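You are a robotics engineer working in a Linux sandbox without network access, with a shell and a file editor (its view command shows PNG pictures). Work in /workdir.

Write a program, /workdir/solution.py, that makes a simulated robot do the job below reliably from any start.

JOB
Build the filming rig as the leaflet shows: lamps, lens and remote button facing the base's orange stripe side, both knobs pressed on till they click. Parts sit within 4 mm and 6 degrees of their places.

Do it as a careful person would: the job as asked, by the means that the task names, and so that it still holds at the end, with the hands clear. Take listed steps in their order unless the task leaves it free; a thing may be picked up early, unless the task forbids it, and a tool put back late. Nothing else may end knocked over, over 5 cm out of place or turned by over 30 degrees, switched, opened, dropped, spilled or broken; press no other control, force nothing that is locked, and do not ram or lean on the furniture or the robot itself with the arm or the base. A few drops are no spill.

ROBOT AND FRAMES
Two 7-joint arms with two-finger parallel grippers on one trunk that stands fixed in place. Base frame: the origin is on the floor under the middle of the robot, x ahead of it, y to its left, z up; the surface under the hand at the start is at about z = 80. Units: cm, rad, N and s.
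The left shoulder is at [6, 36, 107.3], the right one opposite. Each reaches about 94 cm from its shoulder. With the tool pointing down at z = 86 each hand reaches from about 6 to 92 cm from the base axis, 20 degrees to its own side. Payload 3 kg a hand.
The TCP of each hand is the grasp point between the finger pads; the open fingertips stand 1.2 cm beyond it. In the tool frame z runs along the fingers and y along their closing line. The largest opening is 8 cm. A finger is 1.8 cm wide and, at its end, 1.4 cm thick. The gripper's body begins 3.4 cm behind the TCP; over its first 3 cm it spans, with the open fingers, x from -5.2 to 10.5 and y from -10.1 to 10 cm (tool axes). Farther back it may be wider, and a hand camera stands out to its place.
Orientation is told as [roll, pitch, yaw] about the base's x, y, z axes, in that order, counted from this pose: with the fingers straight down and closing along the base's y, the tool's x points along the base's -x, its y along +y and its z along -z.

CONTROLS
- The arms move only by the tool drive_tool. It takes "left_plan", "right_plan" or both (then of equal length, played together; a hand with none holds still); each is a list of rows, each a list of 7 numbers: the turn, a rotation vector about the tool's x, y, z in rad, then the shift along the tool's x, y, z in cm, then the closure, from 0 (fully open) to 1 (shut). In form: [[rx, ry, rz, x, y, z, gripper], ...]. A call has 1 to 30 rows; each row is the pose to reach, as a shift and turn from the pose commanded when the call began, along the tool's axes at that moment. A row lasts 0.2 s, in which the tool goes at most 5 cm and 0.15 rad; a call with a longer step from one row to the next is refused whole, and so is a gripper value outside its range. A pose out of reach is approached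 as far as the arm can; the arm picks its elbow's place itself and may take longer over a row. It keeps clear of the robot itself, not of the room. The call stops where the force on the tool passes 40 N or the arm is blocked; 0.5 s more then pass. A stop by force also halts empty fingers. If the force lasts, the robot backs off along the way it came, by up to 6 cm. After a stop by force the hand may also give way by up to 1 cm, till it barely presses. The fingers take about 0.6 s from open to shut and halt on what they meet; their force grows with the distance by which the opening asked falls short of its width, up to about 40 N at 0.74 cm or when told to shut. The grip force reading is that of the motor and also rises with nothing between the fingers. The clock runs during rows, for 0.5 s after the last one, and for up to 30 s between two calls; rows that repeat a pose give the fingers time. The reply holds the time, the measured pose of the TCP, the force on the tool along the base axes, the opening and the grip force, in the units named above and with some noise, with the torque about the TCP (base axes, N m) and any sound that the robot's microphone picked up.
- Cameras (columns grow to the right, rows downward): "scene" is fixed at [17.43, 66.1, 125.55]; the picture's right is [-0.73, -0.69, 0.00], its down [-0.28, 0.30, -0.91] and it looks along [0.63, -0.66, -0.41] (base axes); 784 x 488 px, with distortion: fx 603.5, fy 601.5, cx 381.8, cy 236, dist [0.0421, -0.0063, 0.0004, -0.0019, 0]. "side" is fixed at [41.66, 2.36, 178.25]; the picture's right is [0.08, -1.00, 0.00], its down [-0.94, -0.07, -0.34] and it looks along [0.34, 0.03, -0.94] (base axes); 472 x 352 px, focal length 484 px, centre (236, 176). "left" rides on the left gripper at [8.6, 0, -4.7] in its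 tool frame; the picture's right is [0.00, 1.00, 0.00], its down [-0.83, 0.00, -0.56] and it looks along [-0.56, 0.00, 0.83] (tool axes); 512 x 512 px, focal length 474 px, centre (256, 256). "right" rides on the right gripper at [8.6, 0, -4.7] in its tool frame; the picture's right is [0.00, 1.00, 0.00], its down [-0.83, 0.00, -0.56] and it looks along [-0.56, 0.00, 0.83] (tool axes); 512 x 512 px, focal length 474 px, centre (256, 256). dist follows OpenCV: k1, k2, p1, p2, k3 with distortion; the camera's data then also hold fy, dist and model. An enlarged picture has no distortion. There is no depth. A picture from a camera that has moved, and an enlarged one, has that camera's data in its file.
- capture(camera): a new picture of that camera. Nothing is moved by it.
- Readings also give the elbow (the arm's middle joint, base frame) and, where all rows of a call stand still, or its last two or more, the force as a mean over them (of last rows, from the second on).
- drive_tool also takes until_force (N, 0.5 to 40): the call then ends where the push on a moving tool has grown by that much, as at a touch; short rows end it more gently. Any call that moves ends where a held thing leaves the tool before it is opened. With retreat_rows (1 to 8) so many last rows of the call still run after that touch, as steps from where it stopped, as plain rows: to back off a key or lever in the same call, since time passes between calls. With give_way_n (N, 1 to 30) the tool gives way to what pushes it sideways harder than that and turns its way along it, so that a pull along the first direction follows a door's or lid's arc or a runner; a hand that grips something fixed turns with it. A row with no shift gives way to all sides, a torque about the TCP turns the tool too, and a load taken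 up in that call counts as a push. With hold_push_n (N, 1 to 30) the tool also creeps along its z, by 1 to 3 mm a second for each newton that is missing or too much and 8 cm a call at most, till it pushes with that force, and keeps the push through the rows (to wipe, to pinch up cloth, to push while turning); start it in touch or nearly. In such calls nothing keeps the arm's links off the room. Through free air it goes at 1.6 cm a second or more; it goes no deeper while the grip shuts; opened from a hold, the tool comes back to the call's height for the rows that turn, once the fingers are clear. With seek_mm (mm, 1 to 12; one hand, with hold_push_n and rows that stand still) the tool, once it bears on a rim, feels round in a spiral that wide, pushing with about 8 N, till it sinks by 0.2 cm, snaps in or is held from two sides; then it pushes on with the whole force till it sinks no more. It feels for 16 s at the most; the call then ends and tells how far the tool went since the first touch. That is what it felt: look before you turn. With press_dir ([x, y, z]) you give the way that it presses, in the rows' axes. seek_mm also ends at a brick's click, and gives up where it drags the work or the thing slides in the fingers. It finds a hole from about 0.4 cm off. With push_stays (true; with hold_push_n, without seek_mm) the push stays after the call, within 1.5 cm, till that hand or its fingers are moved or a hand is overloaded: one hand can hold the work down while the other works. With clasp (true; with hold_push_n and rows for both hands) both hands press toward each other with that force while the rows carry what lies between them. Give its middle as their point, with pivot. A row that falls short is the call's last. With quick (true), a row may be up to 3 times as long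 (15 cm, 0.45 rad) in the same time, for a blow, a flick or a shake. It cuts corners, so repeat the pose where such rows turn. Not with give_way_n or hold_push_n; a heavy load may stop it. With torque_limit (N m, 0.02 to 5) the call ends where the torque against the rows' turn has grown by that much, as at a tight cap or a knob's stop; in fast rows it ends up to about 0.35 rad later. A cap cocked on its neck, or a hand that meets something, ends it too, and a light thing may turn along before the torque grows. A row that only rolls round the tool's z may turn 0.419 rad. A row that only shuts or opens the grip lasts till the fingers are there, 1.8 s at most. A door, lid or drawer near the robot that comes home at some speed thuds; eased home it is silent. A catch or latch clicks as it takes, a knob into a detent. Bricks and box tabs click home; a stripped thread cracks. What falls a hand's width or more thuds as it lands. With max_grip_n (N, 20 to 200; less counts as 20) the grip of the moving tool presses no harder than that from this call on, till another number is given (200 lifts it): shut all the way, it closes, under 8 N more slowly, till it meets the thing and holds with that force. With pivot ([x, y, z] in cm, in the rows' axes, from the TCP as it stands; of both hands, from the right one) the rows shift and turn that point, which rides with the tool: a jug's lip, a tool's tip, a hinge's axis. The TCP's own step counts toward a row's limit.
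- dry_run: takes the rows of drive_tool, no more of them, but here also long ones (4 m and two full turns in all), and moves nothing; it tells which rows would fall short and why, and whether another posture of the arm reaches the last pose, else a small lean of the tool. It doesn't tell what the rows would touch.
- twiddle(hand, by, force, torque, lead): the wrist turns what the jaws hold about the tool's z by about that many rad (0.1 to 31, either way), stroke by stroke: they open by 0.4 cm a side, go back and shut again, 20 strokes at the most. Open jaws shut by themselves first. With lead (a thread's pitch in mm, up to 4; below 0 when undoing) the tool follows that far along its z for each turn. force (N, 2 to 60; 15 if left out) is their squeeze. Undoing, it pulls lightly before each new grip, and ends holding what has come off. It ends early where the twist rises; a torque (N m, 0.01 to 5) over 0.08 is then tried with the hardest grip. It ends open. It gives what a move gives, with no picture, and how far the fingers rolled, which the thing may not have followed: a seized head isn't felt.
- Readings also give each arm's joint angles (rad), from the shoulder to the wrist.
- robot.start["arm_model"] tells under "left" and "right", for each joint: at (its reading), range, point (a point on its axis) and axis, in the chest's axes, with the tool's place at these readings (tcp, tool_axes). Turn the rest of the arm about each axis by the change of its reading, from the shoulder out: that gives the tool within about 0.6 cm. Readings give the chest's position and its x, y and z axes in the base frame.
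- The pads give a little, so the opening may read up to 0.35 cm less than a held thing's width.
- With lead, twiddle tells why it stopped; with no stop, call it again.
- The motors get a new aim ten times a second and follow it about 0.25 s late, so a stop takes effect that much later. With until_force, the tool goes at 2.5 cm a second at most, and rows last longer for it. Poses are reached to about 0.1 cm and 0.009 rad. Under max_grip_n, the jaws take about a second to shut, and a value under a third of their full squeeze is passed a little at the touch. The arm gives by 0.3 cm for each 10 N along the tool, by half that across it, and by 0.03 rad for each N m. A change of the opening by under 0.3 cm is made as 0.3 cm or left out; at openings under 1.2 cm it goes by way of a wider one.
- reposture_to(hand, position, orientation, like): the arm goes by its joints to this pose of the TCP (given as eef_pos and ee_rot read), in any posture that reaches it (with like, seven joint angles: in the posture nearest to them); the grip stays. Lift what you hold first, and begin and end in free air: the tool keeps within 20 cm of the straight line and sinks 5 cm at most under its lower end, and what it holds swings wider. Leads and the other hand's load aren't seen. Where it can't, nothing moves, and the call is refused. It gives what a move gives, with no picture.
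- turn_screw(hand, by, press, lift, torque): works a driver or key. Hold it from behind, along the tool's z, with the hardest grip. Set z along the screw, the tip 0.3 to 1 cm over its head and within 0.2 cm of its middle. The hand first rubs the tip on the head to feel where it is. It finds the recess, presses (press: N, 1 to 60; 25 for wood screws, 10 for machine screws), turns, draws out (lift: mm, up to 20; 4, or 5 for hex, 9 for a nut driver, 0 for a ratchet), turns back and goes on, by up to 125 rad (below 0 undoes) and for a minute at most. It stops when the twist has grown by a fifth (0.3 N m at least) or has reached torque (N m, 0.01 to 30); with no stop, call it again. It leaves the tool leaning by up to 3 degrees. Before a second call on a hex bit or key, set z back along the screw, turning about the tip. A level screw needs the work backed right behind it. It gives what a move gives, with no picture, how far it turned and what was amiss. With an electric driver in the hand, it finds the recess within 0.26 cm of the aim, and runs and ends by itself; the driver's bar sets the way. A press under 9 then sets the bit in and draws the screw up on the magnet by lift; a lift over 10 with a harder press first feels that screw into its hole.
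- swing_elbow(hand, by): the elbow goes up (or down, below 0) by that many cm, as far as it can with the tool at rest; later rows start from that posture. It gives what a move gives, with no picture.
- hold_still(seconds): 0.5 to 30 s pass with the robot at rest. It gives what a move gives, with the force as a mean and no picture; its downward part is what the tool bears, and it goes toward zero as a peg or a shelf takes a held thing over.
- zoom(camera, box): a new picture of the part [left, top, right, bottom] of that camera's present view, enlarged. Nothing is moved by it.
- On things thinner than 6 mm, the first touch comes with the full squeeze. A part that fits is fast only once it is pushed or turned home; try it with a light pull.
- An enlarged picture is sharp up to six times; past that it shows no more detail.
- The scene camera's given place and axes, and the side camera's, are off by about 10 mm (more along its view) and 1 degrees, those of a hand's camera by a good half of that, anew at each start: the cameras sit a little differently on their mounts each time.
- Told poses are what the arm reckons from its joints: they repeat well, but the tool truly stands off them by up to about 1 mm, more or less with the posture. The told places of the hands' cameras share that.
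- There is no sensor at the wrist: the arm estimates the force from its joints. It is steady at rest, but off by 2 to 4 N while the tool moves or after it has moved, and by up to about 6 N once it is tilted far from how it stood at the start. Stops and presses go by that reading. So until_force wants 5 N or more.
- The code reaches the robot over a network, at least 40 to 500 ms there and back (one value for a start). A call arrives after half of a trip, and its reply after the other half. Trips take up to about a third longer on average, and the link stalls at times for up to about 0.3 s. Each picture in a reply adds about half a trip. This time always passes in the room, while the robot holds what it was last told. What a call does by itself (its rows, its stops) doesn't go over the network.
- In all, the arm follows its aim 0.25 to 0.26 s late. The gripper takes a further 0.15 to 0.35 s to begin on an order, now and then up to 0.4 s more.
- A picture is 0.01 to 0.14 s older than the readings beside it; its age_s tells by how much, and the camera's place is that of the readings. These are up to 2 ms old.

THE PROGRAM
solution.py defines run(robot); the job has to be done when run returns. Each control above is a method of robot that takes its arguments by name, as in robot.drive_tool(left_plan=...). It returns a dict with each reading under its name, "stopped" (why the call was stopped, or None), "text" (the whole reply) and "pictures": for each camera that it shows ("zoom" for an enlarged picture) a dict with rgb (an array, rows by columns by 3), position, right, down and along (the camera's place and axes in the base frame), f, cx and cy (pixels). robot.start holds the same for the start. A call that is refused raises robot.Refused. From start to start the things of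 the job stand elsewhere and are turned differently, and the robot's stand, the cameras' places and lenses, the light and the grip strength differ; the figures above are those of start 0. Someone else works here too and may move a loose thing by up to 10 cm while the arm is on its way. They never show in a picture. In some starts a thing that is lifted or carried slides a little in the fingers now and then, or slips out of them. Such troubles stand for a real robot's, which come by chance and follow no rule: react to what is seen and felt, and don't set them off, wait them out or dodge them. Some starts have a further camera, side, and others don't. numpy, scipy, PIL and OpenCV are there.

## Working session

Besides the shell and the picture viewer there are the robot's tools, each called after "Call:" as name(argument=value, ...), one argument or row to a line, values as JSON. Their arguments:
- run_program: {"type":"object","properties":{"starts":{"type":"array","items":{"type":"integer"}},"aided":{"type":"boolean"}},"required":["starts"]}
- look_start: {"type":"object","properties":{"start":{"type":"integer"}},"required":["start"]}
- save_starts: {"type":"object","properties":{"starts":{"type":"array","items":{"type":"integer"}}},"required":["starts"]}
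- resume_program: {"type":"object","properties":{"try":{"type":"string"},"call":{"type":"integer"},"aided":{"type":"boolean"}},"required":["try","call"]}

Start 0 reads:
time_s: 0.0
left_eef_pos: [58.01, 36.89, 112.68]
left_ee_rot: [0.0, -0.002, 0.0]
left_contact_force: [0.0, 0.0, 0.0]
left_torque: [0.0, 0.0, 0.0]
left_grip_width: 8.02
left_gripper_force: 0.0
left_joint angles: [-0.012, -0.119, -0.005, 2.063, 0.0, 1.197, -0.017]
left_elbow: [10.39, 36.1, 139.69]
right_eef_pos: [58.57, -22.3, 111.81]
right_ee_rot: [0.0, 0.0, 0.0]
right_contact_force: [0.0, 0.0, 0.0]
right_torque: [0.0, 0.0, 0.0]
right_grip_width: 8.02
right_gripper_force: 0.0
right_joint angles: [0.171, -0.044, 0.082, 1.998, 0.003, 1.187, 0.251]
right_elbow: [12.62, -34.2, 139.2]
chest position: [-0.01, 0.0, 107.31]
chest axes: [[1.0, -0.0002, 0.0], [0.0002, 1.0, 0.0], [0.0, 0.0, 1.0]]
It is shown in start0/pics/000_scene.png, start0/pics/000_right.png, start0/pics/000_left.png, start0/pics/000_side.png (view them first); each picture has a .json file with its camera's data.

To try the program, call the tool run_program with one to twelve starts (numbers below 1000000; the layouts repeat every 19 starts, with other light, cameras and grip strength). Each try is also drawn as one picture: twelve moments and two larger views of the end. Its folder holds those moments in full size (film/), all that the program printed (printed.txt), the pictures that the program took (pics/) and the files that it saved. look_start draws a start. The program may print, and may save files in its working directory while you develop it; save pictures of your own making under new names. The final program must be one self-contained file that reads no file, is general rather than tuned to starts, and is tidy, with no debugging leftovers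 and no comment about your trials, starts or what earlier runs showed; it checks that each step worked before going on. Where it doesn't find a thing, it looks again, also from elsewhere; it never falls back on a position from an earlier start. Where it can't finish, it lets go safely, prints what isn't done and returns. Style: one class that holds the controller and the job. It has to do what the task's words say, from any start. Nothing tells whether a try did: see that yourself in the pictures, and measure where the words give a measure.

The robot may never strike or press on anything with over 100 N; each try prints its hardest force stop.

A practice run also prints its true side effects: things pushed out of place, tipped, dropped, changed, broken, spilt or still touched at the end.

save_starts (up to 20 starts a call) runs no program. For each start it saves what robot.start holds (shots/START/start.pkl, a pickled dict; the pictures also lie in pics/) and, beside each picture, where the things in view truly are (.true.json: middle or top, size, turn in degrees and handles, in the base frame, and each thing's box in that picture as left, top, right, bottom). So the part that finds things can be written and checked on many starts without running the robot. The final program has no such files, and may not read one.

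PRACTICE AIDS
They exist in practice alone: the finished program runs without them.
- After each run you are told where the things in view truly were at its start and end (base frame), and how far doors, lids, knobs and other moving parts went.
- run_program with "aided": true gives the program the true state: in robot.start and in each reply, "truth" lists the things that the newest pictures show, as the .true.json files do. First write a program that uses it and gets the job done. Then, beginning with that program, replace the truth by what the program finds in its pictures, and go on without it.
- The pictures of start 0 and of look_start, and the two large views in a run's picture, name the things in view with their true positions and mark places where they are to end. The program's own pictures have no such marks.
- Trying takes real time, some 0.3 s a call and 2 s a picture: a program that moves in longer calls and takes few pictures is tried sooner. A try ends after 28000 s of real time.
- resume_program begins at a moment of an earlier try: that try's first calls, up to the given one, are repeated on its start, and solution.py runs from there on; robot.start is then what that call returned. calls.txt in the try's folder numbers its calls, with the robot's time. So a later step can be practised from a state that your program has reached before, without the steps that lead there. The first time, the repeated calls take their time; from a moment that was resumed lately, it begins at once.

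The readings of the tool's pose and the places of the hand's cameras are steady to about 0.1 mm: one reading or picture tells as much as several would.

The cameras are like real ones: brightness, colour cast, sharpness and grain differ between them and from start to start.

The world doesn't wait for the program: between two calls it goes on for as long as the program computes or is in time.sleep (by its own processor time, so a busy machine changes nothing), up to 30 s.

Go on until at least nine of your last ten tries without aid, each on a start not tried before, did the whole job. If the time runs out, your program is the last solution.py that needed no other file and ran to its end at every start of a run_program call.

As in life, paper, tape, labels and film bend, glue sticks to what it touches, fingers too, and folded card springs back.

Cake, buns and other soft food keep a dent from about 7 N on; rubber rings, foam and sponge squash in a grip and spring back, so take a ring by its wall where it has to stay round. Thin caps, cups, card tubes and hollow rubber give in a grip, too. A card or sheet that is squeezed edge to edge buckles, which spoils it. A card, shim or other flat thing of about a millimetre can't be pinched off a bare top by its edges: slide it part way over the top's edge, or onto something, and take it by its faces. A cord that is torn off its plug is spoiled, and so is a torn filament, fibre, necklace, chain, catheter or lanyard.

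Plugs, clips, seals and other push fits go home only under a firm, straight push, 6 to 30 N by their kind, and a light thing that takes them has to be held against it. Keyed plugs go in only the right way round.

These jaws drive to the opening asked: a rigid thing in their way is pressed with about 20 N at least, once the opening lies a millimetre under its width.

```bash
cd /workdir; ls -laR . | head -60; cat start0/pics/*.json; nproc; free -g; python3 -c "import cv2, scipy, numpy; print(cv2.__version__, scipy.__version__, numpy.__version__)"; python3 --version
```

```text
.:
total 16
drwxr-xr-x  4 agent agent 4096 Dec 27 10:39 .
drwxr-xr-x 22 root  root  4096 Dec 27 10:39 ..
drwxr-xr-x  2 agent agent 4096 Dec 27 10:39 pics
drwxr-xr-x  3 agent agent 4096 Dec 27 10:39 start0

./pics:
total 8
drwxr-xr-x 2 agent agent 4096 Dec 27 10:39 .
drwxr-xr-x 4 agent agent 4096 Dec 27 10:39 ..

./start0:
total 12
drwxr-xr-x 3 agent agent 4096 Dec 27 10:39 .
drwxr-xr-x 4 agent agent 4096 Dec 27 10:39 ..
drwxr-xr-x 2 agent agent 4096 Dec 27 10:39 pics

./start0/pics:
total 1488
drwxr-xr-x 2 agent agent   4096 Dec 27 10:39 .
drwxr-xr-x 3 agent agent   4096 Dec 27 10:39 ..
-rw-r--r-- 1 agent agent    191 Jan  1  1970 000_left.json
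-rw-r--r-- 1 agent agent 365273 Jan  1  1970 000_left.png
-rw-r--r-- 1 agent agent    194 Jan  1  1970 000_right.json
-rw-r--r-- 1 agent agent 328317 Jan  1  1970 000_right.png
-rw-r--r-- 1 agent agent    275 Jan  1  1970 000_scene.json
-rw-r--r-- 1 agent agent 536796 Jan  1  1970 000_scene.png
-rw-r--r-- 1 agent agent    191 Jan  1  1970 000_side.json
-rw-r--r-- 1 agent agent 257606 Jan  1  1970 000_side.png
{"position": [49.48, 36.94, 117.42], "right": [0.0, 1.0, -0.0014], "down": [0.8258, 0.0007, 0.5639], "along": [0.5639, -0.0012, -0.8258], "f": 473.9, "cx": 256.0, "cy": 256.0, "age_s": 0.046}{"position": [49.96, -22.25, 116.61], "right": [-0.0001, 1.0, -0.0004], "down": [0.8264, 0.0003, 0.563], "along": [0.563, -0.0002, -0.8264], "f": 473.9, "cx": 256.0, "cy": 256.0, "age_s": 0.025}{"position": [17.43, 66.1, 125.55], "right": [-0.7277, -0.6859, 0.0], "down": [-0.2801, 0.2972, -0.9128], "along": [0.6261, -0.6643, -0.4084], "f": 603.5, "cx": 381.8, "cy": 236.0, "fy": 601.5, "dist": [0.0421, -0.0063, 0.0004, -0.0019, 0], "model": "radial", "age_s": 0.041}{"position": [41.66, 2.36, 178.25], "right": [0.0789, -0.9969, 0.0], "down": [-0.936, -0.0741, -0.344], "along": [0.343, 0.0271, -0.939], "f": 483.6, "cx": 236.0, "cy": 176.0, "age_s": 0.046}2
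               total        used        free      shared  buff/cache   available
Mem:               3           0           3           0           0           3
Swap:              0           0           0
4.12.0 1.16.1 2.3.5
Python 3.13.15
```

View /workdir/start0/pics/000_scene.png

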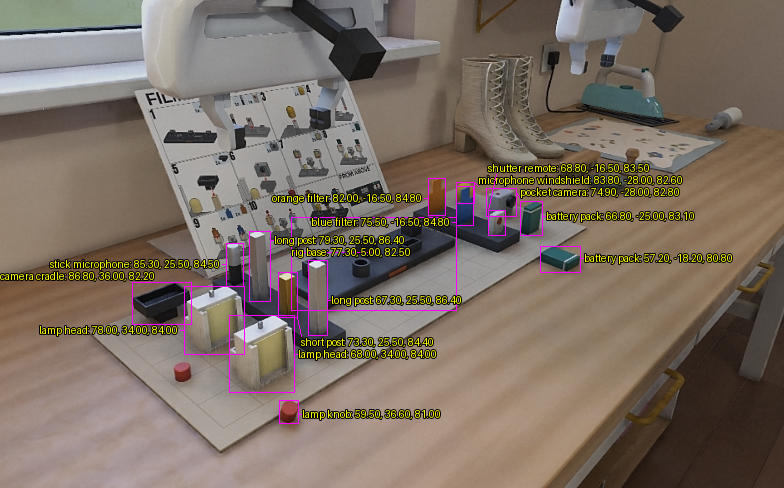

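View /workdir/start0/pics/000_right.png

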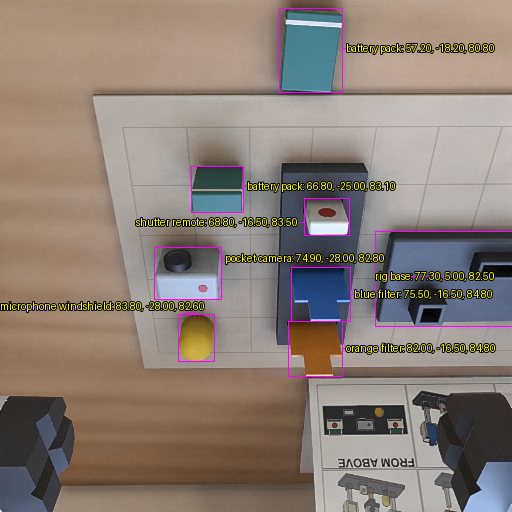

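View /workdir/start0/pics/000_left.png

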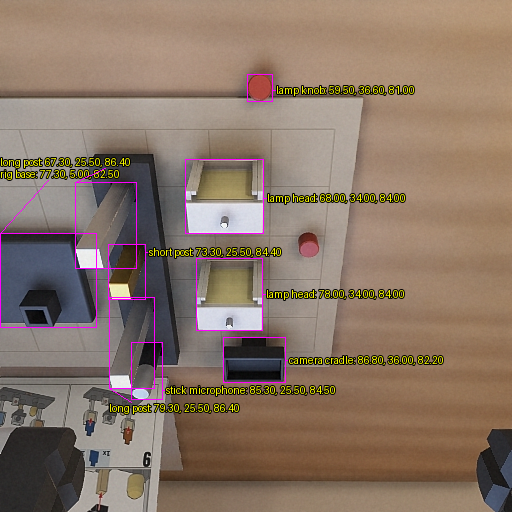

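View /workdir/start0/pics/000_side.png

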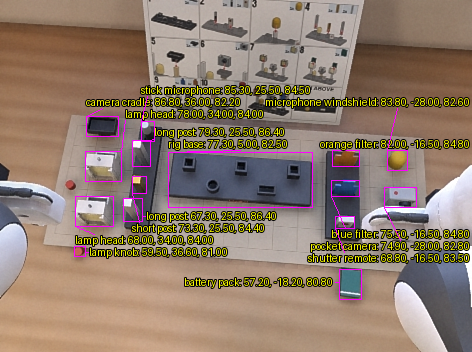

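Call:
save_starts(
  starts=[0,1,2,3,4,5,6,7,8,9,10,11,12,13,14,15,16,17,18],
)

```text
shots/0: start.pkl, pics/000_scene.true.json, pics/000_right.true.json, pics/000_left.true.json, pics/000_side.true.json
shots/1: start.pkl, pics/000_scene.true.json, pics/000_right.true.json, pics/000_left.true.json, pics/000_side.true.json
shots/2: start.pkl, pics/000_scene.true.json, pics/000_right.true.json, pics/000_left.true.json, pics/000_side.true.json
shots/3: start.pkl, pics/000_scene.true.json, pics/000_right.true.json, pics/000_left.true.json, pics/000_side.true.json
shots/4: start.pkl, pics/000_scene.true.json, pics/000_right.true.json, pics/000_left.true.json, pics/000_side.true.json
shots/5: start.pkl, pics/000_scene.true.json, pics/000_right.true.json, pics/000_left.true.json, pics/000_side.true.json
shots/6: start.pkl, pics/000_scene.true.json, pics/000_right.true.json, pics/000_left.true.json, pics/000_side.true.json
shots/7: start.pkl, pics/000_scene.true.json, pics/000_right.true.json, pics/000_left.true.json, pics/000_side.true.json
shots/8: start.pkl, pics/000_scene.true.json, pics/000_right.true.json, pics/000_left.true.json, pics/000_side.true.json
shots/9: start.pkl, pics/000_scene.true.json, pics/000_right.true.json, pics/000_left.true.json, pics/000_side.true.json
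shots/10: start.pkl, pics/000_scene.true.json, pics/000_right.true.json, pics/000_left.true.json, pics/000_side.true.json
shots/11: start.pkl, pics/000_scene.true.json, pics/000_right.true.json, pics/000_left.true.json, pics/000_side.true.json
shots/12: start.pkl, pics/000_scene.true.json, pics/000_right.true.json, pics/000_left.true.json, pics/000_side.true.json
shots/13: start.pkl, pics/000_scene.true.json, pics/000_right.true.json, pics/000_left.true.json, pics/000_side.true.json
shots/14: start.pkl, pics/000_scene.true.json, pics/000_right.true.json, pics/000_left.true.json, pics/000_side.true.json
shots/15: start.pkl, pics/000_scene.true.json, pics/000_right.true.json, pics/000_left.true.json, pics/000_side.true.json
shots/16: start.pkl, pics/000_scene.true.json, pics/000_right.true.json, pics/000_left.true.json, pics/000_side.true.json
shots/17: start.pkl, pics/000_scene.true.json, pics/000_right.true.json, pics/000_left.true.json, pics/000_side.true.json
shots/18: start.pkl, pics/000_scene.true.json, pics/000_right.true.json, pics/000_left.true.json, pics/000_side.true.json
```

```bash
cd /workdir; ls shots/0 shots/0/pics; cat shots/0/pics/000_scene.true.json; echo; python3 -c "
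import pickle
s=pickle.load(open('shots/0/start.pkl','rb'))
for k,v in s.items():
    if k=='pictures':
        for c,p in v.items(): print(c,{a:(b if a!='rgb' else b.shape) for a,b in p.items()})
    else: print(k,':',v)
"
```

```text
shots/0:
pics
start.pkl

shots/0/pics:
000_left.json
000_left.png
000_left.true.json
000_right.json
000_right.png
000_right.true.json
000_scene.json
000_scene.png
000_scene.true.json
000_side.json
000_side.png
000_side.true.json
{"time_s": 0.0, "things": [{"name": "rig base", "centre": [77.3, 5.0, 82.5], "size": [30.0, 10.0, 4.0], "yaw": -90.0, "tilt": 0, "foot_top_z": [80.5, 84.5], "box": [291, 217, 456, 310]}, {"name": "long post", "centre": [67.3, 25.5, 86.4], "size": [1.6, 1.6, 11.0], "yaw": -90.0, "tilt": 0, "foot_top_z": [80.9, 91.9], "box": [308, 260, 327, 335]}, {"name": "long post", "centre": [79.3, 25.5, 86.4], "size": [1.6, 1.6, 11.0], "yaw": -90.0, "tilt": 0, "foot_top_z": [80.9, 91.9], "box": [249, 231, 270, 301]}, {"name": "short post", "centre": [73.3, 25.5, 84.4], "size": [1.6, 1.6, 7.0], "yaw": -90.0, "tilt": 0, "foot_top_z": [80.9, 87.9], "box": [278, 272, 297, 317]}, {"name": "lamp head", "centre": [68.0, 34.0, 84.0], "size": [5.6, 5.4, 7.0], "yaw": -90.0, "tilt": 0, "foot_top_z": [80.5, 87.5], "box": [229, 315, 294, 392]}, {"name": "battery pack", "centre": [66.8, -25.0, 83.1], "size": [3.8, 1.6, 5.2], "yaw": -90.0, "tilt": 0, "foot_top_z": [80.5, 85.7], "box": [520, 201, 542, 235]}, {"name": "orange filter", "centre": [82.0, -16.5, 84.8], "size": [4.7, 0.3, 7.8], "yaw": -90.0, "tilt": 4, "foot_top_z": [80.9, 88.7], "box": [428, 178, 445, 215]}, {"name": "lamp head", "centre": [78.0, 34.0, 84.0], "size": [5.6, 5.4, 7.0], "yaw": -90.0, "tilt": 0, "foot_top_z": [80.5, 87.5], "box": [184, 286, 244, 354]}, {"name": "battery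 pack", "centre": [57.2, -18.2, 80.8], "size": [3.8, 1.6, 5.2], "yaw": -93.0, "tilt": 90, "foot_top_z": [80.0, 81.6], "box": [540, 246, 580, 272]}, {"name": "blue filter", "centre": [75.5, -16.5, 84.8], "size": [4.7, 0.3, 7.8], "yaw": -90.0, "tilt": 4, "foot_top_z": [80.9, 88.7], "box": [456, 186, 473, 225]}, {"name": "camera cradle", "centre": [86.8, 36.0, 82.2], "size": [6.2, 3.6, 3.5], "yaw": -90.0, "tilt": 0, "foot_top_z": [80.5, 84.0], "box": [132, 282, 191, 324]}, {"name": "pocket camera", "centre": [74.9, -28.0, 82.8], "size": [5.4, 3.6, 4.6], "yaw": -90.0, "tilt": 0, "foot_top_z": [80.5, 85.1], "box": [486, 188, 516, 216]}, {"name": "stick microphone", "centre": [85.3, 25.5, 84.5], "size": [1.8, 1.8, 7.3], "yaw": -90.0, "tilt": 0, "foot_top_z": [80.9, 88.2], "box": [226, 243, 243, 286]}, {"name": "microphone windshield", "centre": [83.8, -28.0, 82.6], "size": [3.4, 3.4, 4.2], "yaw": -90.0, "tilt": 0, "foot_top_z": [80.5, 84.7], "box": [456, 182, 474, 203]}, {"name": "shutter remote", "centre": [68.8, -16.5, 83.5], "size": [3.0, 1.2, 5.2], "yaw": -90.0, "tilt": 0, "foot_top_z": [80.9, 86.1], "box": [488, 210, 505, 235]}, {"name": "lamp knob", "centre": [59.5, 36.6, 81.0], "size": [1.8, 1.7, 1.5], "yaw": -54.0, "tilt": 20, "foot_top_z": [79.9, 82.1], "box": [279, 400, 298, 423]}]}
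stopped : None
text : time_s: 0.0
left_eef_pos: [58.01, 36.89, 112.68]
left_ee_rot: [0.0, -0.002, 0.0]
left_contact_force: [0.0, 0.0, 0.0]
left_torque: [0.0, 0.0, 0.0]
left_grip_width: 8.02
left_gripper_force: 0.0
left_joint angles: [-0.012, -0.119, -0.005, 2.063, 0.0, 1.197, -0.017]
left_elbow: [10.39, 36.1, 139.69]
right_eef_pos: [58.57, -22.3, 111.81]
right_ee_rot: [0.0, 0.0, 0.0]
right_contact_force: [0.0, 0.0, 0.0]
right_torque: [0.0, 0.0, 0.0]
right_grip_width: 8.02
right_gripper_force: 0.0
right_joint angles: [0.171, -0.044, 0.082, 1.998, 0.003, 1.187, 0.251]
right_elbow: [12.62, -34.2, 139.2]
chest position: [-0.01, 0.0, 107.31]
chest axes: [[1.0, -0.0002, 0.0], [0.0002, 1.0, 0.0], [0.0, 0.0, 1.0]]
time_s : 0.0
left_eef_pos : [58.01, 36.89, 112.68]
left_ee_rot : [0.0, -0.002, 0.0]
left_contact_force : [0.0, 0.0, 0.0]
left_torque : [0.0, 0.0, 0.0]
left_grip_width : 8.02
left_gripper_force : 0.0
left_joint angles : [-0.012, -0.119, -0.005, 2.063, 0.0, 1.197, -0.017]
left_elbow : [10.39, 36.1, 139.69]
right_eef_pos : [58.57, -22.3, 111.81]
right_ee_rot : [0.0, 0.0, 0.0]
right_contact_force : [0.0, 0.0, 0.0]
right_torque : [0.0, 0.0, 0.0]
right_grip_width : 8.02
right_gripper_force : 0.0
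right_joint angles : [0.171, -0.044, 0.082, 1.998, 0.003, 1.187, 0.251]
right_elbow : [12.62, -34.2, 139.2]
chest position : [-0.01, 0.0, 107.31]
chest axes : [[1.0, -0.0002, 0.0], [0.0002, 1.0, 0.0], [0.0, 0.0, 1.0]]
scene {'position': array([ 17.43,  66.1 , 125.55]), 'right': array([-0.7277, -0.6859,  0.    ]), 'down': array([-0.2801,  0.2972, -0.9128]), 'along': array([ 0.6261, -0.6643, -0.4084]), 'f': 603.5, 'cx': 381.8, 'cy': 236.0, 'fy': 601.5, 'dist': array([ 0.0421, -0.0063,  0.0004, -0.0019,  0.    ]), 'model': 'radial', 'age_s': 0.041, 'rgb': (488, 784, 3)}
right {'position': array([ 49.96, -22.25, 116.61]), 'right': array([-1.e-04,  1.e+00, -4.e-04]), 'down': array([8.264e-01, 3.000e-04, 5.630e-01]), 'along': array([ 5.630e-01, -2.000e-04, -8.264e-01]), 'f': 473.9, 'cx': 256.0, 'cy': 256.0, 'age_s': 0.025, 'rgb': (512, 512, 3)}
left {'position': array([ 49.48,  36.94, 117.42]), 'right': array([ 0.    ,  1.    , -0.0014]), 'down': array([8.258e-01, 7.000e-04, 5.639e-01]), 'along': array([ 0.5639, -0.0012, -0.8258]), 'f': 473.9, 'cx': 256.0, 'cy': 256.0, 'age_s': 0.046, 'rgb': (512, 512, 3)}
side {'position': array([ 41.66,   2.36, 178.25]), 'right': array([ 0.0789, -0.9969,  0.    ]), 'down': array([-0.936 , -0.0741, -0.344 ]), 'along': array([ 0.343 ,  0.0271, -0.939 ]), 'f': 483.6, 'cx': 236.0, 'cy': 176.0, 'age_s': 0.046, 'rgb': (352, 472, 3)}
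arm_model : {'left': {'at': [-0.01257, -0.11938, -0.00471, 2.06263, 0.00017, 1.1973, -0.01763], 'range': [[-2.86234, 2.86234], [-1.72788, 1.72788], [-2.86234, 2.86234], [0.10472, 3.03687], [-2.86234, 2.86234], [-0.57596, 3.12414], [-3.64774, 2.07694]], 'point': [[6.0, 36.0, 0.0], [6.0, 36.0, 0.0], [2.24, 35.95, 31.38], [10.43, 36.1, 32.36], [49.19, 36.76, 26.07], [49.19, 36.76, 26.07], [58.0, 36.91, 15.38]], 'axis': [[0.0, 0.0, -1.0], [-0.0126, 0.9999, 0.0], [0.1191, 0.0015, -0.9929], [-0.0173, 0.9999, -0.0006], [-0.9313, -0.0159, 0.3639], [-0.0174, 0.9999, -0.0007], [-0.001, 0.0007, 1.0]], 'slides': [False, False, False, False, False, False, False], 'tcp': [58.01, 36.9, 5.38], 'tool_axes': [[-1.0, 0.0002, -0.001], [0.0002, 1.0, -0.0007], [0.001, -0.0007, -1.0]]}, 'right': {'at': [0.17052, -0.04451, 0.08273, 1.99858, 0.00384, 1.18735, 0.25168], 'range': [[-2.86234, 2.86234], [-1.72788, 1.72788], [-2.86234, 2.86234], [0.10472, 3.03687], [-2.86234, 2.86234], [-0.57596, 3.12414], [-3.64774, 2.07694]], 'point': [[6.0, -36.0, 0.0], [6.0, -36.0, 0.0], [4.62, -36.24, 31.57], [12.59, -34.17, 31.93], [50.06, -24.5, 25.22], [50.06, -24.5, 25.22], [58.59, -22.31, 14.52]], 'axis': [[0.0, 0.0, 1.0], [-0.1697, 0.9855, 0.0], [-0.0438, -0.0075, 0.999], [-0.2505, 0.9681, -0.0037], [0.8981, 0.231, -0.3741], [-0.2491, 0.9685, -0.0001], [0.0, -0.0001, -1.0]], 'slides': [False, False, False, False, False, False, False], 'tcp': [58.59, -22.31, 4.52], 'tool_axes': [[-1.0, -0.0001, 0.0], [-0.0001, 1.0, -0.0001], [0.0, -0.0001, -1.0]]}}
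```

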